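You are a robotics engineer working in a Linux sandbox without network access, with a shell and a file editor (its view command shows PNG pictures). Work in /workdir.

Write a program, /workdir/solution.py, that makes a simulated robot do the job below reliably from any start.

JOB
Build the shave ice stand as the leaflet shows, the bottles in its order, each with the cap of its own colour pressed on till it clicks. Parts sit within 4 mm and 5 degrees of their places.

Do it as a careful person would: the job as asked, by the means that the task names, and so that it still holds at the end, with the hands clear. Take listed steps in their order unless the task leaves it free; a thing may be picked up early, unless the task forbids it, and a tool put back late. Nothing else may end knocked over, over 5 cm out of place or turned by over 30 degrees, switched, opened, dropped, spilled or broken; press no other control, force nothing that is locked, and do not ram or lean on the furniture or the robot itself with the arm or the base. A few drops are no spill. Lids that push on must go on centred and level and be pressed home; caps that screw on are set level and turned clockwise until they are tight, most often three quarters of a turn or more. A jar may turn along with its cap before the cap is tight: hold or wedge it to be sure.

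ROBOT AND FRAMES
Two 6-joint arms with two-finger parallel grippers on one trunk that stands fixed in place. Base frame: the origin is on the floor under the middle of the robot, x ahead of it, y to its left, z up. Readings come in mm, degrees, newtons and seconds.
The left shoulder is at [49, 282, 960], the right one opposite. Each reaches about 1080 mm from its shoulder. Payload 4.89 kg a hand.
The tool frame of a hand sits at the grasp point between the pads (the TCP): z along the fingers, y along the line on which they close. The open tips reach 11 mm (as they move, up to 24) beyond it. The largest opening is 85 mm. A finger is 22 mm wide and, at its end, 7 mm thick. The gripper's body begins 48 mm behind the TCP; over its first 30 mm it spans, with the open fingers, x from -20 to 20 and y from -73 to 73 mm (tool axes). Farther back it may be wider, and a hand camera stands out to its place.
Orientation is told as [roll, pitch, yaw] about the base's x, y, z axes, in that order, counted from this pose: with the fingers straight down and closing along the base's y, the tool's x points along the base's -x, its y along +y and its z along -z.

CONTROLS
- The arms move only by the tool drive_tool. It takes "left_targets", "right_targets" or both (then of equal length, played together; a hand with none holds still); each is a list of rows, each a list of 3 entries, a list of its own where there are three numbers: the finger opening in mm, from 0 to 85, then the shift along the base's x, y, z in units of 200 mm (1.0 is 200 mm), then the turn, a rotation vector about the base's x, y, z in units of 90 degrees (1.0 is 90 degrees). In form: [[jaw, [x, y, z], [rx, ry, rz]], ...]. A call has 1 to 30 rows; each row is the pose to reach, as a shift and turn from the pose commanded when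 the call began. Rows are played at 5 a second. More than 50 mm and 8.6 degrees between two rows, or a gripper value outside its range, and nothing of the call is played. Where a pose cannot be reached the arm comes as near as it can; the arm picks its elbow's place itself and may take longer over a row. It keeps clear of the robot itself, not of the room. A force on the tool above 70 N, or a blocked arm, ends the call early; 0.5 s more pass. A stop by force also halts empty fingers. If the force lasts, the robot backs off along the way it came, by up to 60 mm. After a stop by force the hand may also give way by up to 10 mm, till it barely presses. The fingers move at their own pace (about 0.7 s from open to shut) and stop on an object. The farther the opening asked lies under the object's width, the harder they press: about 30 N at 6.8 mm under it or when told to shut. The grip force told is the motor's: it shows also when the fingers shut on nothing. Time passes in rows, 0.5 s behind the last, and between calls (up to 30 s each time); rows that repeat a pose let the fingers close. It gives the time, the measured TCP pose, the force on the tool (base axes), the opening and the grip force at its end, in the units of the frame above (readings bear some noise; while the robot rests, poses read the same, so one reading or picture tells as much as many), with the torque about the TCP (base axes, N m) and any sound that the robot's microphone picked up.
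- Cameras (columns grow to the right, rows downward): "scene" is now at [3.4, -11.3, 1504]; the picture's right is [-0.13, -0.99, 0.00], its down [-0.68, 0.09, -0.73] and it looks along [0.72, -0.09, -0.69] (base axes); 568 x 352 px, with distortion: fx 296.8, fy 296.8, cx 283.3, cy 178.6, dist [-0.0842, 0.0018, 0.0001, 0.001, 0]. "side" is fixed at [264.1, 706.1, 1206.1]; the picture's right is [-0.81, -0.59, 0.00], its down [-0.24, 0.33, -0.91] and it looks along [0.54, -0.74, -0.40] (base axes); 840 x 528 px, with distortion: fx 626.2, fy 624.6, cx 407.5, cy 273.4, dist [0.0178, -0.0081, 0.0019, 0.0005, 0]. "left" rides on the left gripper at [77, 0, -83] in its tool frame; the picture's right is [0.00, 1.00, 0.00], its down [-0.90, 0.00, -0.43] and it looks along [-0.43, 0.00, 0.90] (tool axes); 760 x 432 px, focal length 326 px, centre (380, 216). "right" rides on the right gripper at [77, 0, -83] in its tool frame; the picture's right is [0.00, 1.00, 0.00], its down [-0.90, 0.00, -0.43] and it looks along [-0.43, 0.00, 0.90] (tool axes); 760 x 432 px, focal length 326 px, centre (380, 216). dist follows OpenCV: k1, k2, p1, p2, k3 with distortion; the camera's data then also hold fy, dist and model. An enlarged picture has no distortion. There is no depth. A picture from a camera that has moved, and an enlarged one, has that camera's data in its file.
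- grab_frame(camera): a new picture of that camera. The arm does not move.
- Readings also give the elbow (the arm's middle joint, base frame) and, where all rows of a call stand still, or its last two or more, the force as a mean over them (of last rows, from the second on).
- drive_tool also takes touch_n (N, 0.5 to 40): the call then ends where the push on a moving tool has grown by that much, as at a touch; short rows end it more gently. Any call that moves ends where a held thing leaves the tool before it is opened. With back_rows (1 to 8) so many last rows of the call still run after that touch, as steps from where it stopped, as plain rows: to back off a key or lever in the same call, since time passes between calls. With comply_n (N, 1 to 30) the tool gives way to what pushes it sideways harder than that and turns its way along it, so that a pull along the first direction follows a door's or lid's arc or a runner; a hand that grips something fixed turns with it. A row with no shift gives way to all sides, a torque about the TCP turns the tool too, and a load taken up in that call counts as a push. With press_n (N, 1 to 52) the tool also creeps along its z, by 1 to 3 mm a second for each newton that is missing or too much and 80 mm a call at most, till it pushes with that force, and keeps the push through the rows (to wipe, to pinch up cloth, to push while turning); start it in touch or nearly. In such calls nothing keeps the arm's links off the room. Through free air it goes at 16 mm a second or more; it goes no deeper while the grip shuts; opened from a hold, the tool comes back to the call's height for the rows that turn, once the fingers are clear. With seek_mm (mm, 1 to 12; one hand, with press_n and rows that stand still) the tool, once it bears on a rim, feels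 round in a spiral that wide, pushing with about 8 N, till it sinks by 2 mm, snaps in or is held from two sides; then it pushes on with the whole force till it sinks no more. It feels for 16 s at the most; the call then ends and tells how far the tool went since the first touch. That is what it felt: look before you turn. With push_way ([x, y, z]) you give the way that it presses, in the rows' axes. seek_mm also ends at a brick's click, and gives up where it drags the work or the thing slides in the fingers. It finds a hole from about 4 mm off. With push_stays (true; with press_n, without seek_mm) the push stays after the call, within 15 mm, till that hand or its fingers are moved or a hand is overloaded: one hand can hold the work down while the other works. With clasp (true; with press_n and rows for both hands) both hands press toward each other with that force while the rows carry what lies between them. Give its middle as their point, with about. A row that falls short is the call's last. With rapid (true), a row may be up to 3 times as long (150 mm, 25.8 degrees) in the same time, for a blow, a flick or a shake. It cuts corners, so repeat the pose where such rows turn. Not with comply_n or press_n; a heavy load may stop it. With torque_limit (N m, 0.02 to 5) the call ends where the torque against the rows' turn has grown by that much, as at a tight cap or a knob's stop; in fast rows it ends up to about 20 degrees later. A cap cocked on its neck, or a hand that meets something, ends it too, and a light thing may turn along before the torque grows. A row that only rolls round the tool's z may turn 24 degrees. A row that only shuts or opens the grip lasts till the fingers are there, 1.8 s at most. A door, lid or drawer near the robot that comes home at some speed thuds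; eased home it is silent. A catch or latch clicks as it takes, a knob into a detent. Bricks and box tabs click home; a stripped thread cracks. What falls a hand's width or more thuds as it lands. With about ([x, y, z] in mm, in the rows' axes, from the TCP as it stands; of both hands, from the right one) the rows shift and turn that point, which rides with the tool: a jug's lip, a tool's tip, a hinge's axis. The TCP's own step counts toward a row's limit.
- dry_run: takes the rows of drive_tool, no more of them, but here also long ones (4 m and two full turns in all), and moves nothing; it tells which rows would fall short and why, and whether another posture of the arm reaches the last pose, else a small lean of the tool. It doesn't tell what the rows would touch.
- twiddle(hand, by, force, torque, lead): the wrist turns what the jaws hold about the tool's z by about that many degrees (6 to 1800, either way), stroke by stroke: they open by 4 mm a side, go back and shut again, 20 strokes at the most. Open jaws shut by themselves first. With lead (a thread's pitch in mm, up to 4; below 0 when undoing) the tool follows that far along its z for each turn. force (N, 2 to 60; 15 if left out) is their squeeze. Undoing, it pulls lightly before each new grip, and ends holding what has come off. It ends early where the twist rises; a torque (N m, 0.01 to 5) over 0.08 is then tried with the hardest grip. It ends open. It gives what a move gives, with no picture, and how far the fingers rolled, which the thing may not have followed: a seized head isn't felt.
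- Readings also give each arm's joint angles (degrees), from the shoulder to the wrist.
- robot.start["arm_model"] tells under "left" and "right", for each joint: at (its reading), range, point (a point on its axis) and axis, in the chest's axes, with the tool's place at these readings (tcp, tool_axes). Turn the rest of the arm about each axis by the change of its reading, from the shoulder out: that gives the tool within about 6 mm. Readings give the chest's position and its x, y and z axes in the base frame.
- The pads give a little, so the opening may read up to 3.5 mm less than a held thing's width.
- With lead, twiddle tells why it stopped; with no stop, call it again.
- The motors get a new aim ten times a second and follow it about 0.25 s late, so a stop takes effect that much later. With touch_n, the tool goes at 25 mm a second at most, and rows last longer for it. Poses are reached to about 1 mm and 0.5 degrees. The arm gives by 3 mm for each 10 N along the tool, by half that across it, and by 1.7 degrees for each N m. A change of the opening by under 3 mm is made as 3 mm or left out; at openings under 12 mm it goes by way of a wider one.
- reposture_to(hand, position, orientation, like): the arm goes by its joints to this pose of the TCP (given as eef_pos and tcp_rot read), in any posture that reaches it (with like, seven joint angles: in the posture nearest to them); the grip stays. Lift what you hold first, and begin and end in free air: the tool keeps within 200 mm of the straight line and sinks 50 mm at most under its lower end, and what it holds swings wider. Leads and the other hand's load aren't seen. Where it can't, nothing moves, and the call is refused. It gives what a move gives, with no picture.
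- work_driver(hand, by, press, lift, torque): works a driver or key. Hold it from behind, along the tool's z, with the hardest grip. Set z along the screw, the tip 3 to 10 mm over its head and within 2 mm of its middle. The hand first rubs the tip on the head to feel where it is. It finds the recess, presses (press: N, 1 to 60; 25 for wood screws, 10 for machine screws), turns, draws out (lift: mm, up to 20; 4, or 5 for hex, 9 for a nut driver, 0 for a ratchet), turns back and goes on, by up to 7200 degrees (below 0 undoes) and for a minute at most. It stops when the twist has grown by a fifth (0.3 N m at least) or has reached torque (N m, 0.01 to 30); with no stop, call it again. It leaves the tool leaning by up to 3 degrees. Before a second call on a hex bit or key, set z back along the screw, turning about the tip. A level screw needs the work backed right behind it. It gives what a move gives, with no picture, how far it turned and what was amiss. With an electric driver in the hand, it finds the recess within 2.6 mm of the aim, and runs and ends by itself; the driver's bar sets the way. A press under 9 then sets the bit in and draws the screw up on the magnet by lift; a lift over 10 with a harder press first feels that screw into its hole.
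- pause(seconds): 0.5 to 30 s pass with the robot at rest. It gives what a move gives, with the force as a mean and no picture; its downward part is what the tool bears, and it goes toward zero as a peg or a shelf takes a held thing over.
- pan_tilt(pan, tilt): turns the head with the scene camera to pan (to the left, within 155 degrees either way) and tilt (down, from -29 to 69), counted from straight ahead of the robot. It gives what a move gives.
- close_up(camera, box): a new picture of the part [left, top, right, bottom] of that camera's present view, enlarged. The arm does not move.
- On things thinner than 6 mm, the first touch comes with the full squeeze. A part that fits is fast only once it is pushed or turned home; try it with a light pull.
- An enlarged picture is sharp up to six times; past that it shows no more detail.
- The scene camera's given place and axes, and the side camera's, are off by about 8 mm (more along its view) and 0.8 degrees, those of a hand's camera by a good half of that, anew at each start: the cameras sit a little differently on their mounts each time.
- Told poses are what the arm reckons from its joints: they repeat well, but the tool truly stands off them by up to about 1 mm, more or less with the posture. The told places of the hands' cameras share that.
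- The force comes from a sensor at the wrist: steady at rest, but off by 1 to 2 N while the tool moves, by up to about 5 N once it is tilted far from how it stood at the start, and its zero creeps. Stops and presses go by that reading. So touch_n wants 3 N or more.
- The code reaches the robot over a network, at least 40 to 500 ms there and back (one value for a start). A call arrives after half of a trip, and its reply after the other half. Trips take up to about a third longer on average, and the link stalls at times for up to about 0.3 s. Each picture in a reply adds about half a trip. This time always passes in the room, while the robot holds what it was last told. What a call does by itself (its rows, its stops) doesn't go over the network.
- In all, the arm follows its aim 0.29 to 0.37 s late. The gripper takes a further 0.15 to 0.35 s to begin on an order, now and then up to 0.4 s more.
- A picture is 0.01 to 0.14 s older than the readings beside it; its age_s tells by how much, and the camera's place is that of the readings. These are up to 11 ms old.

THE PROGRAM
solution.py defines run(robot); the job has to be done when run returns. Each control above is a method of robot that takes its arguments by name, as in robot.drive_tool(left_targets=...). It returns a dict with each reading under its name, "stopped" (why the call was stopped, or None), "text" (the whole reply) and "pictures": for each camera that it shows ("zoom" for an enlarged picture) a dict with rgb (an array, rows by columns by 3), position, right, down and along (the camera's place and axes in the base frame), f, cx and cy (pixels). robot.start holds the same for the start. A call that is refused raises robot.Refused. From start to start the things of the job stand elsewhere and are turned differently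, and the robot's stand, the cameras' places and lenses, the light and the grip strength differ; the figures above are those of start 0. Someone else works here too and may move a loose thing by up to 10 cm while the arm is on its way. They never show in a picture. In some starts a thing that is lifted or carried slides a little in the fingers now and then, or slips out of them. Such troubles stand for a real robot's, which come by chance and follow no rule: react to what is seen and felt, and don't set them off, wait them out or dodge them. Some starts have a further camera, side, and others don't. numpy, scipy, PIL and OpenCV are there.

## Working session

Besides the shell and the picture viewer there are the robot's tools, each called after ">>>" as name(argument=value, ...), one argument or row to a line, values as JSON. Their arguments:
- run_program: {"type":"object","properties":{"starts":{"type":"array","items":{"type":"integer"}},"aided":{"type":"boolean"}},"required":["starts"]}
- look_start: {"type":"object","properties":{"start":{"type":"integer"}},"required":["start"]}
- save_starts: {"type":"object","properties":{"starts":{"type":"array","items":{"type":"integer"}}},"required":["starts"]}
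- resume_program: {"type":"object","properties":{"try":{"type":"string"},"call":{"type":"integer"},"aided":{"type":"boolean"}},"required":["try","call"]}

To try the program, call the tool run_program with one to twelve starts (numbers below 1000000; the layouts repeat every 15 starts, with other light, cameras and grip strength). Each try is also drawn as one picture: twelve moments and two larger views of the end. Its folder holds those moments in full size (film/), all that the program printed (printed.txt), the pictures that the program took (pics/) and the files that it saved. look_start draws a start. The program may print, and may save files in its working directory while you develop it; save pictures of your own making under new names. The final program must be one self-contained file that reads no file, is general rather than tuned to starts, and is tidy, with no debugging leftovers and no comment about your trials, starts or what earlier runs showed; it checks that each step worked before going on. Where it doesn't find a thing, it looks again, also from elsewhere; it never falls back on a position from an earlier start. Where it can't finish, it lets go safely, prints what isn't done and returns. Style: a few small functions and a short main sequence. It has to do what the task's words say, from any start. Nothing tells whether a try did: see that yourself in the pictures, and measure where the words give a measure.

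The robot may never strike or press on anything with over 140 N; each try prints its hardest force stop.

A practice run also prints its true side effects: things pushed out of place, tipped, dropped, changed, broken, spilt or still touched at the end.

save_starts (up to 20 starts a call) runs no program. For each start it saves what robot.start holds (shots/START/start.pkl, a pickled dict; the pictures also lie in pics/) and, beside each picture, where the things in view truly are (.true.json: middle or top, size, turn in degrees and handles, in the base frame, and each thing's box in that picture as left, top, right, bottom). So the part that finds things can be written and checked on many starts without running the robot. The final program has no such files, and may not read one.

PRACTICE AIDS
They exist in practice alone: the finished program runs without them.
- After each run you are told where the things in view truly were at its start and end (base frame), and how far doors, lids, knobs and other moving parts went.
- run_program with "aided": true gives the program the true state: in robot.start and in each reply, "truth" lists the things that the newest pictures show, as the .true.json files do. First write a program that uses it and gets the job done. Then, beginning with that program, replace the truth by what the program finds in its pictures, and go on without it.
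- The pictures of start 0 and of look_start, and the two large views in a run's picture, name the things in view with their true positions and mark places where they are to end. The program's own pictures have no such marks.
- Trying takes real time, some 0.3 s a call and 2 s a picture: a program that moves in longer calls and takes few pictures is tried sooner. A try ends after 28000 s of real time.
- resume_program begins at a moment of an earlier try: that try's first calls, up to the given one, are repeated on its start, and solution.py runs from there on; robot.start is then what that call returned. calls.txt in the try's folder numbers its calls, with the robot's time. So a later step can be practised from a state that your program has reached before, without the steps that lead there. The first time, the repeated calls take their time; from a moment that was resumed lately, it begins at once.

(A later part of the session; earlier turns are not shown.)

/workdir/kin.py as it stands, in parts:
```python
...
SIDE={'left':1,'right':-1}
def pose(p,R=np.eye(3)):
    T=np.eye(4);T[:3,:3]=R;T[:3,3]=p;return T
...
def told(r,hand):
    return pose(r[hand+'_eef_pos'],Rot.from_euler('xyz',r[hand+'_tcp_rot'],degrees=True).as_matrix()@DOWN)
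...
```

>>> run_program(
  starts=[0],
)

```text
start 0: the program ran to its end; ended at 335 s after 174 calls; force stops 0; side effects: none; picture: runs/004_start0/film.png
truly, at the start (base frame, mm): stand base middle [865.0, -100.0, 752.0], turned -90.0 degrees; five-hole rail middle [675.0, 109.0, 745.0], turned -87.0 degrees; three-hole rail middle [680.0, -300.0, 745.0], turned -91.0 degrees; surfboard sign middle [902.0, -405.0, 833.0], turned -53.0 degrees; stepped end block middle [626.0, -214.0, 769.0], turned 0.0 degrees; stepped end block middle [767.0, -365.0, 769.0], turned -160.0 degrees; cherry bottle middle [1084.0, 167.0, 795.0], turned 2.0 degrees; mango bottle middle [919.0, 155.0, 795.0], turned -41.0 degrees; lemon bottle middle [1039.0, 249.0, 795.0], turned 147.0 degrees; lime bottle middle [776.0, 327.0, 795.0], turned -98.0 degrees; coconut bottle middle [969.0, 377.0, 795.0], turned -73.0 degrees; shave ice cup middle [738.0, -557.0, 770.0], turned 23.0 degrees; shave ice cup middle [891.0, -550.0, 770.0], turned 109.0 degrees; shave ice cup middle [1124.0, -377.0, 770.0], turned -76.0 degrees; nozzle cap middle [841.0, 194.0, 750.0], turned 178.0 degrees; nozzle cap middle [759.0, 150.0, 750.0], turned 93.0 degrees
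truly, at the end (base frame, mm): stand base middle [865.0, -100.0, 752.0], turned -90.0 degrees; five-hole rail middle [675.0, 109.0, 745.0], turned -87.0 degrees; three-hole rail middle [680.0, -300.0, 745.0], turned -91.0 degrees; surfboard sign middle [902.0, -405.0, 833.0], turned -53.0 degrees; stepped end block middle [626.0, -214.0, 769.0], turned 0.0 degrees; stepped end block middle [767.0, -365.0, 769.0], turned -160.0 degrees; cherry bottle middle [1084.0, 167.0, 795.0], turned 2.0 degrees; mango bottle middle [919.0, 155.0, 795.0], turned -41.0 degrees; lemon bottle middle [1039.0, 249.0, 795.0], turned 147.0 degrees; lime bottle middle [776.0, 327.0, 795.0], turned -98.0 degrees; coconut bottle middle [969.0, 377.0, 795.0], turned -73.0 degrees; shave ice cup middle [738.0, -557.0, 770.0], turned 23.0 degrees; shave ice cup middle [891.0, -550.0, 770.0], turned 109.0 degrees; shave ice cup middle [1124.0, -377.0, 770.0], turned -76.0 degrees; nozzle cap middle [841.0, 194.0, 750.0], turned 178.0 degrees; nozzle cap middle [759.0, 150.0, 750.0], turned 93.0 degrees
skip base 0 0 0
base [749. -33. 935.] [748.4, -32.6, 934.7] [-0.1, -19.9, -30.0]
skip base 0 0 -80
base [737. -66. 936.] [736.4, -65.5, 936.2] [-22.1, -12.3, 22.3]
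socketL [848.  68. 858.] [847.3, 67.8, 857.5] [-0.2, 0.0, -60.2]
socketL [813.  74. 849.] [812.5, 73.8, 848.6] [0.2, -20.0, -20.1]
leaf [844. -40. 939.] [844.0, -39.9, 938.8] [-0.2, -35.1, -19.7]
rail5 [681. 109. 906.] [680.4, 109.1, 905.0] [0.2, 15.1, 0.1]
rail5 [626. 195. 918.] [625.5, 194.5, 917.6] [0.0, -15.1, -60.2]
lime [654. 327. 874.] [653.5, 326.9, 874.2] [-0.1, -45.1, 0.0]
lime [743. 327. 917.] [743.5, 327.2, 917.1] [0.1, -4.9, 0.1]
caporange [784. 150. 847.] [783.9, 150.1, 846.8] [-0.1, 20.1, 0.1]
caporange [702. 150. 832.] [702.6, 149.6, 831.7] [-0.1, -30.0, -0.1]
caporange [715.  74. 868.] [715.0, 74.1, 868.1] [0.1, -24.9, 59.9]
caporange [715. 226. 868.] [714.8, 226.1, 868.2] [-0.1, -25.2, -59.9]
base [ 779. -100. 1015.] [778.3, -99.7, 1015.0] [0.0, 0.1, -0.1]
base [ 749. -167.  935.] [748.7, -167.1, 934.8] [0.2, -20.1, 29.9]
base [ 850. -185. 1015.] [850.2, -184.5, 1015.1] [-0.1, 0.0, 80.1]
base [ 737. -134.  936.] [736.6, -134.1, 936.3] [22.0, -12.3, -22.4]
socketS [ 889. -108.  867.] [888.6, -108.5, 867.2] [0.0, -15.1, 10.1]
block [ 649. -214.  885.] [648.8, -214.1, 884.2] [0.1, 20.1, 0.1]
block [ 537. -214.  860.] [536.6, -214.1, 859.6] [-0.2, -35.2, 0.2]
block [ 594. -269.  880.] [594.2, -269.1, 879.4] [0.0, -20.0, 60.1]
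rail3 [ 684. -300.  915.] [683.4, -299.8, 915.3] [0.3, 15.0, 0.1]
cup [ 650. -557.  847.] [650.2, -557.0, 846.9] [0.0, -39.8, 0.2]
cup [ 741. -557.  887.] [740.9, -556.4, 886.6] [0.0, 9.9, 0.0]
sign [ 716. -473.  941.] [716.2, -472.4, 941.3] [0.1, -44.9, 19.8]
sign [ 739. -329. 1000.] [738.6, -328.4, 1000.0] [0.0, -30.1, -24.8]
```

```bash
cd /workdir; ls runs; ls runs/004_start0 | tr '\n' ' '
```

```text
002_start0
003_start1
003_start10
003_start11
003_start12
003_start2
003_start3
003_start4
003_start5
003_start6
003_start7
003_start8
003_start9
004_start0
calls.txt film film.png log.pkl pics printed.txt solution.py 
```

```bash
cd /workdir; cat > showlog.py <<'E'
import pickle,sys
from PIL import Image,ImageDraw
def sheet(ims,labels,out,cols,scale=1):
    ims=[Image.fromarray(i) for i in ims]
    ims=[i.resize((int(i.width*scale),int(i.height*scale)),Image.LANCZOS) for i in ims]
    w=max(i.width for i in ims);h=max(i.height for i in ims)
    W=Image.new('RGB',(w*cols,h*((len(ims)+cols-1)//cols)))
    for k,i in enumerate(ims):
        ImageDraw.Draw(i).text((3,3),labels[k],fill=(255,255,0))
        W.paste(i,((k%cols)*w,(k//cols)*h))
    W.save(out)
if __name__=='__main__':
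    L=pickle.load(open(sys.argv[1],'rb'))
    if len(sys.argv)==2: print(' '.join(f"{k}:{l['name']}" for k,l in enumerate(L)))
    else:
        ids=[int(a) for a in sys.argv[5:]]
        sheet([L[k]['pic']['rgb'] for k in ids],[f"{k} {L[k]['name']}" for k in ids],sys.argv[2],int(sys.argv[3]),float(sys.argv[4]))
E
python3 showlog.py runs/004_start0/log.pkl; python3 showlog.py runs/004_start0/log.pkl v/a.png 2 1 1 4 7 8 9 11
```

```text
0:base_full 1:base 2:base_full 3:base 4:socketL 5:socketL 6:leaf 7:leafA 8:leafB 9:leafC 10:rail5 11:rail5a 12:rail5b 13:rail5 14:lime 15:lime 16:limeneck 17:caporange 18:caporange 19:caporange 20:caporange 21:grip85 22:fingers85 23:grip50 24:fingers50 25:grip26 26:fingers26 27:grip0 28:fingers0 29:grip26 30:grip85 31:base_full 32:base 33:base_full 34:base 35:base_full 36:base 37:base_full 38:base 39:socketS 40:block 41:block 42:peg 43:block 44:rail3 45:cup 46:cup 47:sign 48:signtop 49:signfoot 50:sign 51:signtop 52:signfoot
```

View /workdir/v/a.png

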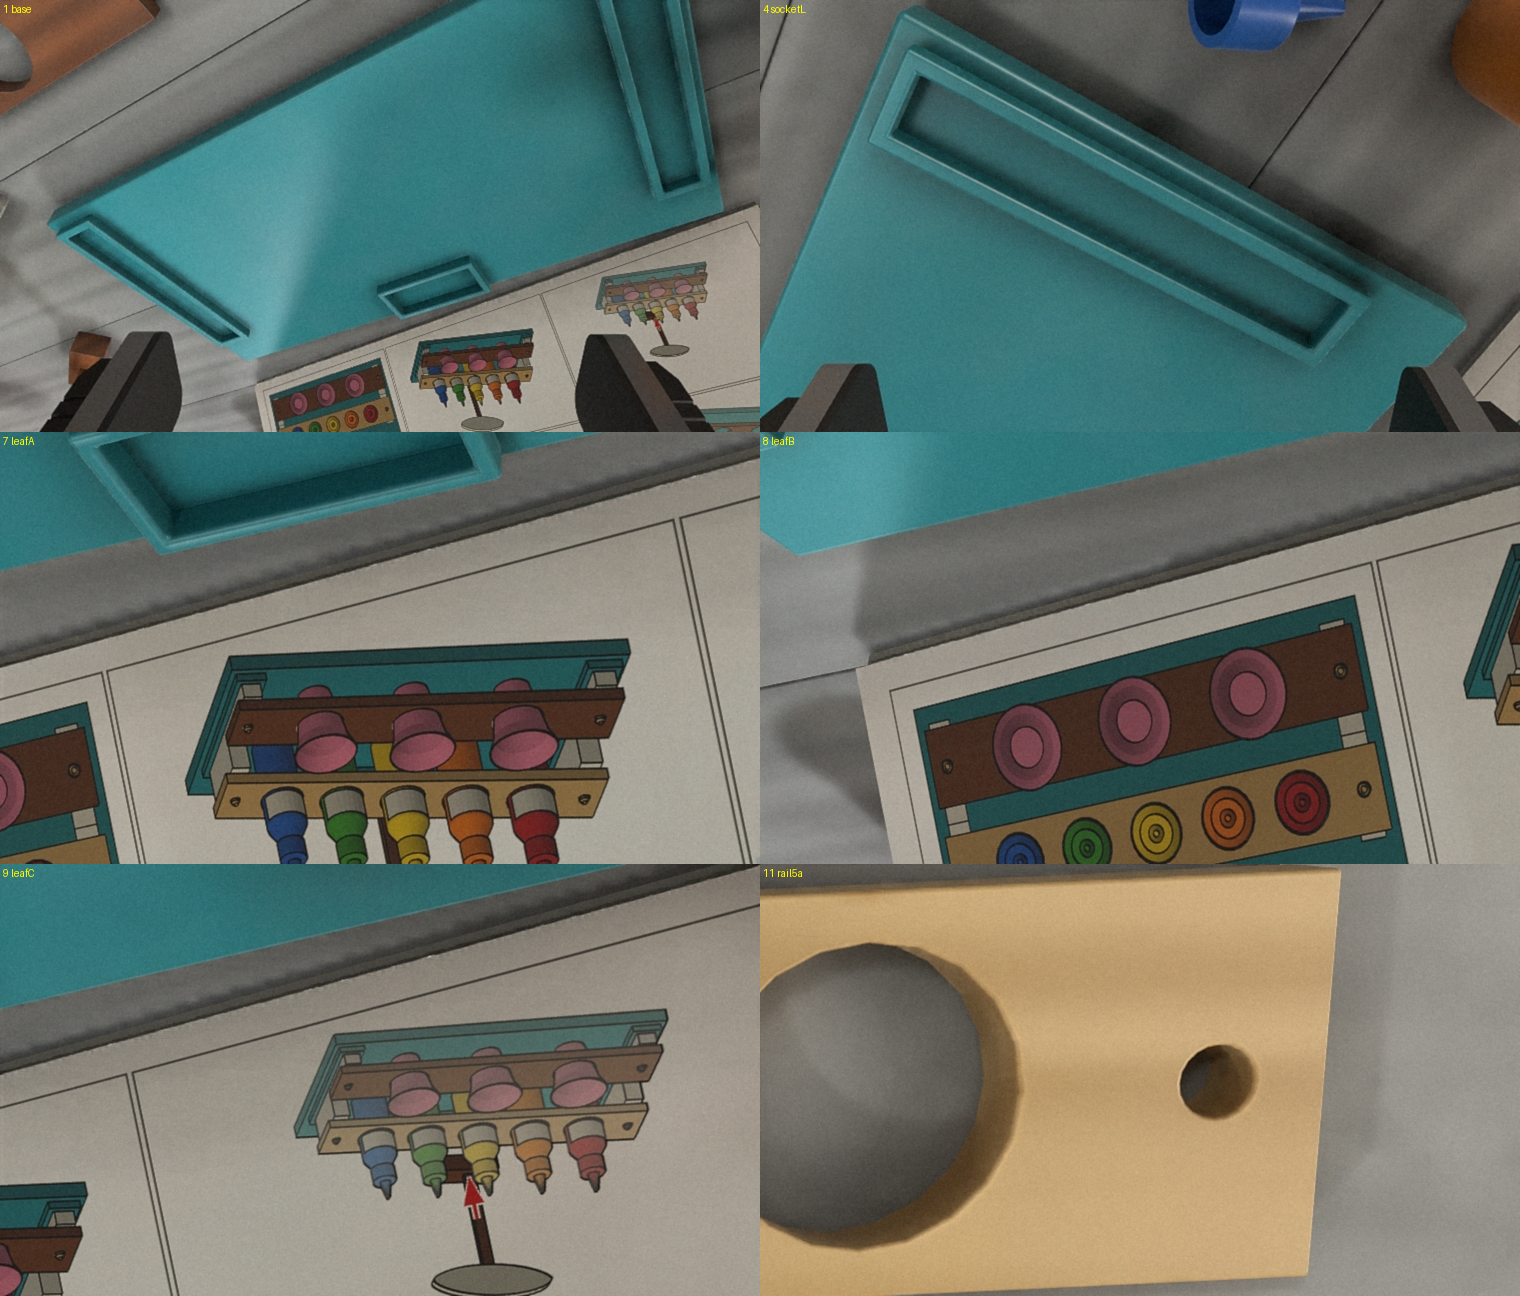

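```bash
cd /workdir; python3 showlog.py runs/004_start0/log.pkl v/a.png 3 0.75 14 16 17 18 19 40 41 42 45 46 47 48 49 51 52; python3 showlog.py runs/004_start0/log.pkl v/b.png 3 0.66 21 25 27 29 30 22 24 26 28
```

```text
(no output)
```

View /workdir/v/a.png

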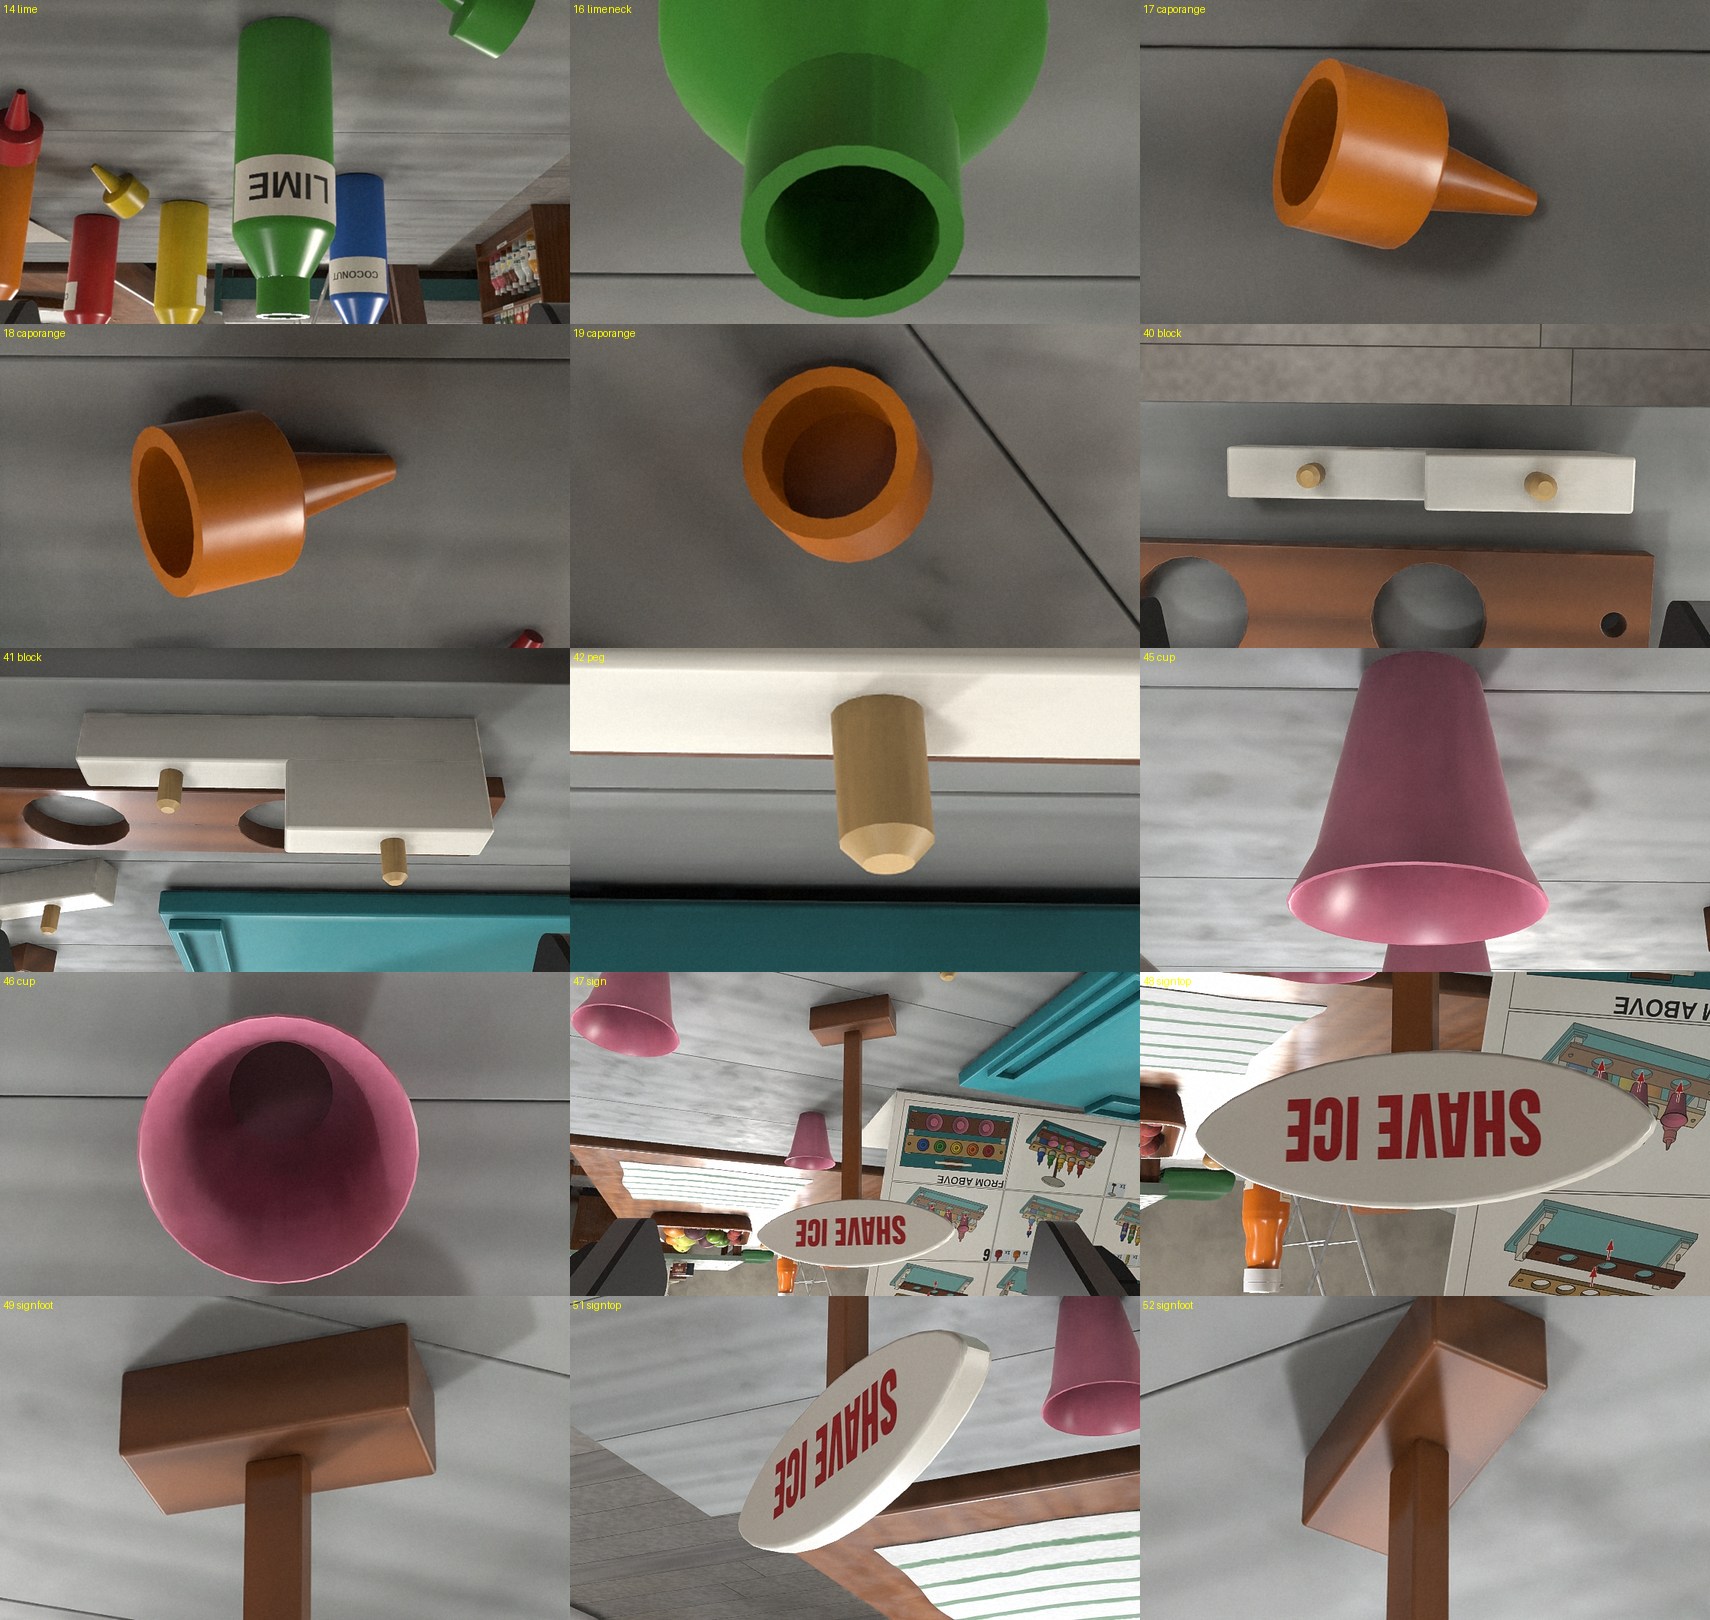

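View /workdir/v/b.png

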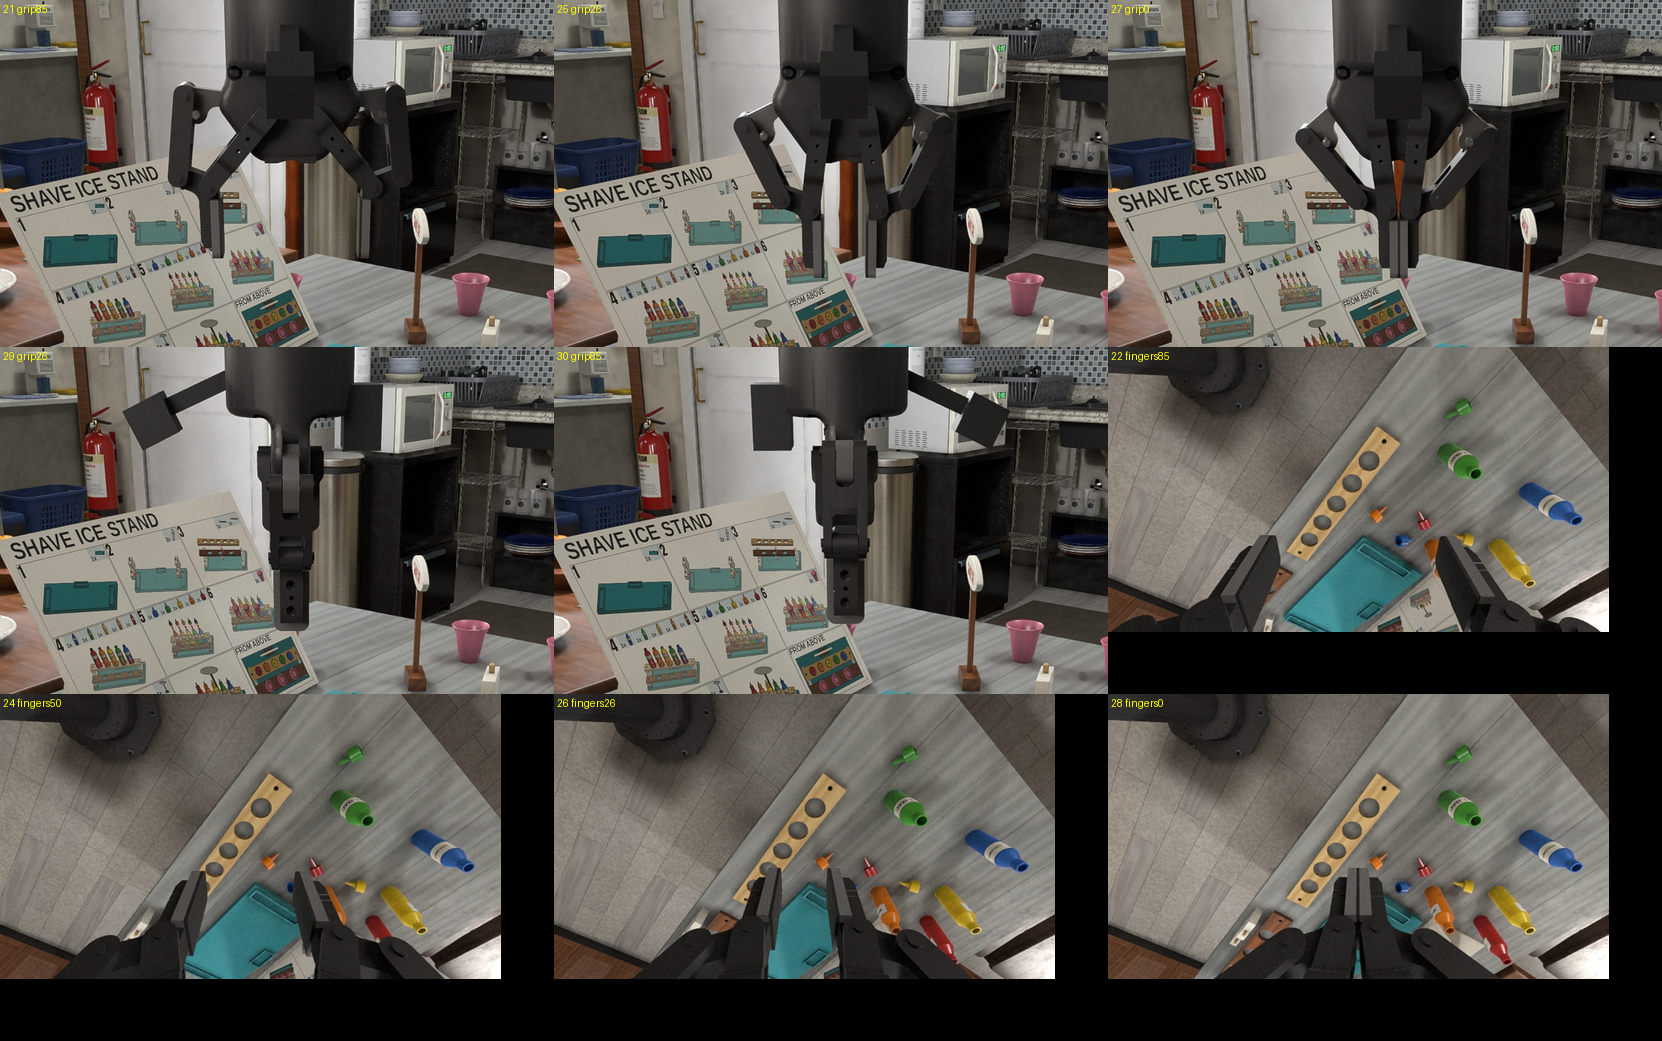

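```bash
cd /workdir; python3 - <<'E'
from kin import *
import pickle
np.set_printoptions(precision=2,suppress=True,linewidth=200)
def cam(p): return pose(p['position'],np.array([p['right'],p['down'],p['along']]).T)
for s in range(0,15,2):
    st=pickle.load(open(f'shots/{s}/start.pkl','rb'))
    o=[]
    for h in SIDE:
        M=np.linalg.inv(told(st,h))@cam(st['pictures'][h]); o+= [M[:3,3],M[:3,2]*57.3, 'dist' in st['pictures'][h]]
    print(s,*o)
L=pickle.load(open('runs/004_start0/log.pkl','rb'))
for k in [0,1,4,10,14,17,22,31,35,40,45]:
    l=L[k];M=np.linalg.inv(l['tool'])@cam(l['pic']);print(k,l['hand'],M[:3,3],M[:3,2]*57.3,M[:3,0]*57.3,l['pic']['f'],l['pic']['cx'],l['pic']['cy'],l['pic']['rgb'].shape)
E
```

```text
0 [ 76.4   0.  -83.4] [-24.64  -0.01  51.73] False [ 76.35   0.57 -85.07] [-24.68   0.06  51.71] False
2 [ 76.7  -0.4 -83.5] [-24.7    0.02  51.7 ] False [ 76.     0.82 -85.3 ] [-24.72   0.02  51.7 ] False
4 [ 76.4    0.07 -83.7 ] [-24.71   0.08  51.7 ] False [ 76.6   0.7 -84.8] [-24.75   0.12  51.68] False
6 [ 76.7   0.2 -83.3] [-24.75  -0.06  51.68] False [ 76.3   0.8 -84.9] [-24.72  -0.05  51.69] False
8 [ 76.6   -0.25 -83.5 ] [-24.63   0.    51.74] False [ 76.1   0.6 -84.9] [-24.63  -0.01  51.74] False
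10 [ 76.65  -0.17 -83.37] [-24.66   0.01  51.72] False [ 76.15   0.5  -85.34] [-24.6    0.01  51.75] False
12 [ 76.5    0.01 -83.  ] [-24.66  -0.03  51.72] False [ 76.4    0.37 -85.3 ] [-24.65   0.03  51.72] False
14 [ 76.8   0.  -83.3] [-24.64  -0.18  51.73] False [ 76.5    0.47 -84.7 ] [-24.67  -0.12  51.72] False
0 left [ 76.72  -0.05 -83.71] [-24.69  -0.02  51.71] [-0.02 57.3   0.01] 325.6 380.0 216.0 (432, 760, 3)
1 left [ 76.72  -0.05 -83.71] [-24.69  -0.02  51.71] [-0.02 57.3   0.01] 545.1 380.0 216.0 (432, 760, 3)
4 left [ 76.78  -0.34 -83.2 ] [-24.67   0.04  51.72] [ 0.04 57.3  -0.02] 691.3 380.0 217.1 (432, 760, 3)
10 left [ 76.63  -0.02 -83.63] [-24.64   0.01  51.73] [ 0.07 57.3   0.03] 493.0 381.5 215.2 (432, 760, 3)
14 left [ 76.93  -0.15 -83.43] [-24.62   0.02  51.74] [ 0.   57.3  -0.01] 863.0 380.0 217.3 (432, 760, 3)
17 left [ 76.61  -0.07 -83.35] [-24.71   0.01  51.7 ] [-0.02 57.3  -0.02] 1683.6 382.6 218.6 (432, 760, 3)
22 left [ 76.41  -0.17 -83.47] [-24.65   0.04  51.72] [ 0.05 57.3  -0.03] 325.6 380.0 216.0 (432, 760, 3)
31 right [ 76.25   0.27 -84.87] [-24.68   0.03  51.71] [ 0.03 57.3  -0.02] 325.6 380.0 216.0 (432, 760, 3)
35 right [ 76.19   0.77 -85.2 ] [-24.66   0.04  51.72] [-0.01 57.3  -0.05] 325.6 380.0 216.0 (432, 760, 3)
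40 right [ 76.22   0.92 -85.19] [-24.69  -0.03  51.71] [ 0.04 57.3   0.06] 833.3 381.3 216.0 (432, 760, 3)
45 right [ 76.23   0.7  -85.51] [-24.7   -0.03  51.71] [-0.01 57.3   0.03] 1189.8 383.7 214.2 (432, 760, 3)
```

```bash
cd /workdir; cat > geo0.py <<'E'
import numpy as np, cv2
from numpy.linalg import inv, norm
from scipy.spatial.transform import Rotation as Rot
UP=np.array([0,0,1.])
def pose(p=(0,0,0),R=np.eye(3)):
    T=np.eye(4);T[:3,:3]=R;T[:3,3]=p;return T
def turn(axis,deg): return Rot.from_rotvec(np.radians(deg)*np.asarray(axis,float)).as_matrix()
def twist(x): return pose(x[:3],Rot.from_rotvec(x[3:],degrees=True).as_matrix())
def moved(T,P): return P@T[:3,:3].T+T[:3,3]
def oval(rx,ry=None,at=(0,0),n=32):
    a=np.arange(n)*2*np.pi/n
    return np.c_[rx*np.cos(a),(ry or rx)*np.sin(a)]+at
def oblong(w,d,at=(0,0)): return np.array([[-w,-d],[w,-d],[w,d],[-w,d]])/2+at
class Outline:
    STEP=0.25
    def __init__(s,rings):
        s.rings=rings;s.table=None
    def distance(s,uv):
        if s.table is None:
            pts=np.vstack(s.rings);s.low,s.high=pts.min(0)-5,pts.max(0)+5
            img=np.zeros(((s.high-s.low)/s.STEP+2).astype(int)[::-1],np.uint8)
            cv2.fillPoly(img,[np.int32((r-s.low)/s.STEP*16) for r in s.rings],1,shift=4)
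            s.table=(cv2.distanceTransform(1-img,cv2.DIST_L2,5)-cv2.distanceTransform(img,cv2.DIST_L2,5)+img)*s.STEP
        near=np.clip(uv,s.low,s.high);i=((near-s.low)/s.STEP+.5).astype(int)
        return s.table[i[...,1],i[...,0]]+norm(uv-near,axis=-1)
def level(ring,z): return np.c_[ring,np.full(len(ring),z)]
def loop(P): return np.stack([P,np.roll(P,-1,0)],1)
class Prism:
    def __init__(s,rings,lo,hi,axes=(0,1,2)):
        s.rings=[np.array(r,float) for r in rings];s.lo,s.hi,s.axes=lo,hi,list(axes);s.outline=Outline(s.rings)
    def distance(s,P):
        P=P[...,s.axes];a=s.outline.distance(P[...,:2]);b=np.maximum(s.lo-P[...,2],P[...,2]-s.hi)
        return np.hypot(np.maximum(a,0),np.maximum(b,0))+np.minimum(np.maximum(a,b),0)
    def edges(s,eye):
        out=[]
        for r in s.rings:
            A,B=level(r,s.lo),level(r,s.hi);out+=[loop(A),loop(B)]
            if len(r)<10: out.append(np.stack([A,B],1))
        return np.vstack(out)[...,np.argsort(s.axes)]
class Lathe:
    def __init__(s,profile,at=(0,0)):
        s.profile=np.array(profile,float);s.at=np.array(at,float)
        s.outline=Outline([np.vstack([s.profile,s.profile[::-1]*[-1,1]])])
    def distance(s,P):
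        return s.outline.distance(np.stack([norm(P[...,:2]-s.at,axis=-1),P[...,2]],-1))
    def edges(s,eye):
        out=[loop(level(oval(r,at=s.at,n=48),z)) for r,z in s.profile if r>0]
        e=eye[:2]-s.at;az=np.arctan2(e[1],e[0])
        for (r0,z0),(r1,z1) in zip(s.profile,s.profile[1:]):
            if z1>z0+.5:
                c=(r0+(r1-r0)*(eye[2]-z0)/(z1-z0))/norm(e)
                for a in az+np.array([-1,1])*np.arccos(np.clip(c,-1,1)):
                    u=np.array([np.cos(a),np.sin(a)])
                    out.append([[[*(s.at+r0*u),z0],[*(s.at+r1*u),z1*(abs(c)<1)+z0*(abs(c)>=1)]]] if abs(c)<1 else [[[0,0,0],[0,0,0]]])
        return np.vstack(out)
def sdf(solids,P): return np.min([s.distance(P) for s in solids],0)
def hidden(solids,P,eye):
    ray=eye-P;far=norm(ray,axis=1);ray=ray/far[:,None];t=np.full(len(P),1.);out=np.zeros(len(P),bool);live=np.arange(len(P))
    for _ in range(80):
        d=sdf(solids,P[live]+ray[live]*t[live,None]);out[live]=d<-.3
        t[live]+=np.maximum(d,.7);live=live[~out[live]&(t[live]<far[live])]
        if not len(live):break
    return out
class View:
    def __init__(s,p):
        s.told=pose(p['position'],np.array([p['right'],p['down'],p['along']]).T)
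        s.told[:3,:3]=Rot.from_matrix(s.told[:3,:3]).as_matrix()
        s.f=p['f'];s.c=np.array([p['cx'],p['cy']])-.5;s.rgb=p['rgb'];s.size=np.array(s.rgb.shape[1::-1])
        s.feat=s.rgb.astype(np.float32)@np.float32([[.33,.6,.3],[.33,-.6,.3],[.33,0,-.6]]);s.blur={}
    def project(s,C,P):
        Q=(P-C[:3,3])@C[:3,:3];return Q[...,:2]/np.maximum(Q[...,2:],1)*s.f+s.c
    def offers(s,uv,n,step):
        k=round(step,1)
        if k not in s.blur: s.blur[k]=cv2.GaussianBlur(s.feat,(0,0),.7*k)
        offs=np.arange(-12,13)*step;t=n[:,::-1]*[1,-1]
        g=np.float32(uv[:,None,None]+n[:,None,None]*offs[:,None,None]+t[:,None,None]*(np.arange(-2,3)*step)[:,None]).reshape(len(uv),-1,2)
        prof=cv2.remap(s.blur[k],g,None,cv2.INTER_LINEAR,borderMode=cv2.BORDER_REPLICATE).reshape(len(uv),25,5,3).mean(2)
        G=norm(prof[:,2:]-prof[:,:-2],axis=2);a,b,c=G[:,:-2],G[:,1:-1],G[:,2:]
        peak=(b>a)&(b>=c);where=offs[2:-2]+step*.5*(a-c)/np.where(peak,a-2*b+c,-1)*peak
        return where,peak*b**2/(b**2+8**2)*np.sqrt(b/30)
E
cat > metro.py <<'E'
from geo0 import *
import pickle,sys
from showlog import sheet
np.set_printoptions(precision=2,suppress=True,linewidth=200)
L=pickle.load(open('runs/004_start0/log.pkl','rb'))
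D=dict(bw=360,bd=190,bh=15,sx=160,sy=-15,sw=21,sd=139,swo=29,sdo=147,sh=21,gy=78,gw=63,gd=29,gwo=71,gdo=37,gh=25,
 r5p=56,r5r=21,r5q=160,r5s=5,r3p=90,r3r=21,r3q=160,r3s=5,klo=20,khi=44,ky=0,kp=36,kp2=-36,kr=4,kr2=2,kh=15,kc=2.5,
 br=19,bz1=82,bz2=98,bn=9.5,bi=7.5,bt=111,cr=13,ch=18,cn=5,ct=2.3,ci=10,cd=15,ctop=40,
 ur0=15,ur1=24,uz=50,ur2=29,ut=59,fw=60,fd=26,fh=22,pw=10,pd=10,py=0,ow=65,oh=21,oz=165,oy0=-4,oy1=4)
def shapes(d):
    class X:pass
    p=X();p.__dict__.update(d)
    peg=lambda y,z:Lathe([(0,z),(p.kr,z),(p.kr,z+p.kh-p.kc),(p.kr2,z+p.kh),(0,z+p.kh)],(0,y))
    return dict(
     base=[Prism([oblong(p.bw,p.bd)],0,p.bh)]+[Prism([oblong(p.swo,p.sdo,(x,p.sy)),oblong(p.sw,p.sd,(x,p.sy))],p.bh,p.sh) for x in (-p.sx,p.sx)]+[Prism([oblong(p.gwo,p.gdo,(0,p.gy)),oblong(p.gw,p.gd,(0,p.gy))],p.bh,p.gh)],
     rail5=[Prism([oblong(348,54)]+[oval(p.r5r,at=(k*p.r5p,0),n=48) for k in range(-2,3)]+[oval(p.r5s,at=(k*p.r5q,0)) for k in (-1,1)],0,10)],
     rail3=[Prism([oblong(348,54)]+[oval(p.r3r,at=(k*p.r3p,0),n=48) for k in range(-1,2)]+[oval(p.r3s,at=(k*p.r3q,0)) for k in (-1,1)],0,10)],
     block=[Prism([[(-68,0),(68,0),(68,p.khi),(p.ky,p.khi),(p.ky,p.klo),(-68,p.klo)]],-9,9,(1,2,0)),peg(p.kp,p.khi),peg(p.kp2,p.klo)],
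     bottle=[Lathe([(0,0),(p.br,0),(p.br,p.bz1),(p.bn,p.bz2),(p.bn,p.bt),(p.bi,p.bt),(p.bi,70),(0,70)])],
     cap=[Lathe([(0,p.cd),(p.ci,p.cd),(p.ci,0),(p.cr,0),(p.cr,p.ch),(p.cn,p.ch),(p.ct,p.ctop),(0,p.ctop)])],
     cup=[Lathe([(0,0),(p.ur0,0),(p.ur1,p.uz),(p.ur2,p.ut),(p.ur1-1.5,p.uz),(p.ur0-1.2,1.5),(0,1.5)])],
     sign=[Prism([oblong(p.fw,p.fd)],0,p.fh),Prism([oblong(p.pw,p.pd,(0,p.py))],p.fh,p.oz),Prism([oval(p.ow,p.oh,(0,p.oz),48)],p.oy0,p.oy1,(0,2,1))])
Y=lambda x,y,a:pose([x,y,740],turn(UP,a))
capR=turn(UP,0)@turn([1,0,0],-114)
OBJ=dict(base=Y(865,-100,-90),rail5=Y(675,109,-87),rail3=Y(680,-300,-91),block=Y(626,-214,0),bottle=Y(776,327,0),cup=Y(738,-557,0),sign=Y(902,-405,-53),cap=pose(np.array([759,150,750])-20*(turn(UP,3)@capR)[:,2],turn(UP,3)@capR))
SEE={'base':[0,1,2,3,4,5,31,32,33,34,35,36,37,38,39],'rail5':[10,11,12,13,22],'rail3':[44,31,35,40],'block':[40,41,42,43,44],'bottle':[14,15,16,22],'cap':[17,18,19,20],'cup':[45,46],'sign':[47,48,49,50,51,52]}
V={k:View(l['pic']) for k,l in enumerate(L)}
S=dict(D);S.update({f'{o}#{i}':0. for o in list(OBJ)+['left','right'] for i in range(6)})
def vec(S,o): return np.array([S[f'{o}#{i}'] for i in range(6)])
def cam(S,k): return V[k].told@twist(vec(S,L[k]['hand']))
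def obj(S,o):
    F=pose(OBJ[o][:3,3]);return F@twist(vec(S,o))@inv(F)@OBJ[o]
def segs(S,sh,o,k):
    T=obj(S,o);eye=moved(inv(T),cam(S,k)[:3,3]);return np.vstack([s.edges(eye) for s in sh[o]]),T,eye
def samples(S,sh,o,k):
    E,T,eye=segs(S,sh,o,k);v=V[k];C=cam(S,k)
    ln=norm(E[:,1]-E[:,0],axis=1);cum=np.cumsum(ln);sp=max(6*norm(eye)/v.f,cum[-1]/2500);at=np.arange(sp/2,cum[-1],sp);i=np.searchsorted(cum,at);t=1-(cum[i]-at)/ln[i]
    P=E[i,0]+(E[i,1]-E[i,0])*t[:,None];uv=v.project(C,moved(T,P));d=v.project(C,moved(T,P+(E[i,1]-E[i,0])/ln[i,None]*.1))-uv
    n=d[:,::-1]*[1,-1]/norm(d,axis=1)[:,None]
    ok=(uv>3).all(1)&(uv<v.size-4).all(1);ok[ok]=~hidden(sh[o],P[ok],eye)
    return i[ok],t[ok],uv[ok],n[ok],norm(P[ok]-eye,axis=1)/v.f
def fit(objs,free,sig,stages):
    pairs=[(o,k) for o in objs for k in SEE[o]]
    for reach in stages:
        sh=shapes(S);M=[(o,k,*samples(S,sh,o,k)) for o,k in pairs];M=[m for m in M if len(m[2])>5]
        def res(S):
            sh=shapes(S);out=[]
            for o,k,i,t,uv,n,mm in M:
                E,T,_=segs(S,sh,o,k);out.append(((V[k].project(cam(S,k),moved(T,E[i,0]+(E[i,1]-E[i,0])*t[:,None]))-uv)*n).sum(1)*mm)
            return np.concatenate(out)
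        J=np.stack([res({**S,f:S[f]+.01})/.01 for f in free],1)
        W,A,SG=[],[],[]
        for o,k,i,t,uv,n,mm in M:
            step=max(1,reach/np.median(mm)/10);w,a=V[k].offers(uv,n,step);W.append(w*mm[:,None]);A.append(a);SG.append(np.maximum(reach/2.5,mm*.7))
        W,A,SG=np.vstack(W),np.vstack(A),np.concatenate(SG)
        x0=np.array([S[f]-D.get(f,0) for f in free]);P=np.array([1/sig(f)**2 for f in free]);dx=np.zeros(len(free))
        for it in range(12):
            s=SG*(1-.04*it);a=A*np.exp(-.5*((W-(J@dx)[:,None])/s[:,None])**2);tot=a.sum(1);tg=(a*W).sum(1)/(tot+1e-9);w=tot/(tot+.15)/s**2/10
            dx=np.linalg.solve((J.T*w)@J+np.diag(P),(J.T*w)@tg-P*x0)
        for f,d in zip(free,dx):S[f]+=d
        print(reach,'rms',np.sqrt(np.average((tg-J@dx)**2,weights=w)).round(3),'support',(tot/(tot+.15)).mean().round(2))
def draw(ks,out,cols=2,scale=1):
    sh=shapes(S);ims=[]
    for k in ks:
        im=V[k].rgb.copy()
        for o in SEE:
            if k in SEE[o]:
                for p in samples(S,sh,o,k)[2]: cv2.circle(im,tuple(np.int32(p*16)),16,(255,0,255) if o!='cup' else (0,255,0),-1,cv2.LINE_AA,4)
        ims.append(im)
    sheet(ims,[str(k) for k in ks],out,cols,scale)
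def sig(f):
    if '#' not in f:return 5
    o,i=f.split('#');i=int(i)
    if o in('left','right'):return [4,4,4,.5,.5,.5][i]
    if o=='cap':return [3,3,1,3,3,10][i]
    return [1,1,.3,.05,.05,.5][i]
six=lambda *os:[f'{o}#{i}' for o in os for i in range(6)]
if __name__=='__main__':
    fit(['base','rail5','rail3'],six('left','right','base','rail5','rail3'),sig,[12,8,5,3])
    print(vec(S,'left'),vec(S,'right'))
    pickle.dump(S,open('S.pkl','wb'))
    draw([4,32,39,10,44,41,14,18,45,47,48,49],'v/a.png',3,.75)
E
time python3 metro.py
```

```text
12 rms 1.128 support 0.84
8 rms 0.884 support 0.81
5 rms 0.75 support 0.74
3 rms 0.602 support 0.64
[-0.51 -5.08  3.83 -0.68  0.22 -0.25] [ 1.49  0.02 10.68 -0.25  0.02 -0.47]
real	0m5.591s
user	0m5.495s
sys	0m0.769s
```

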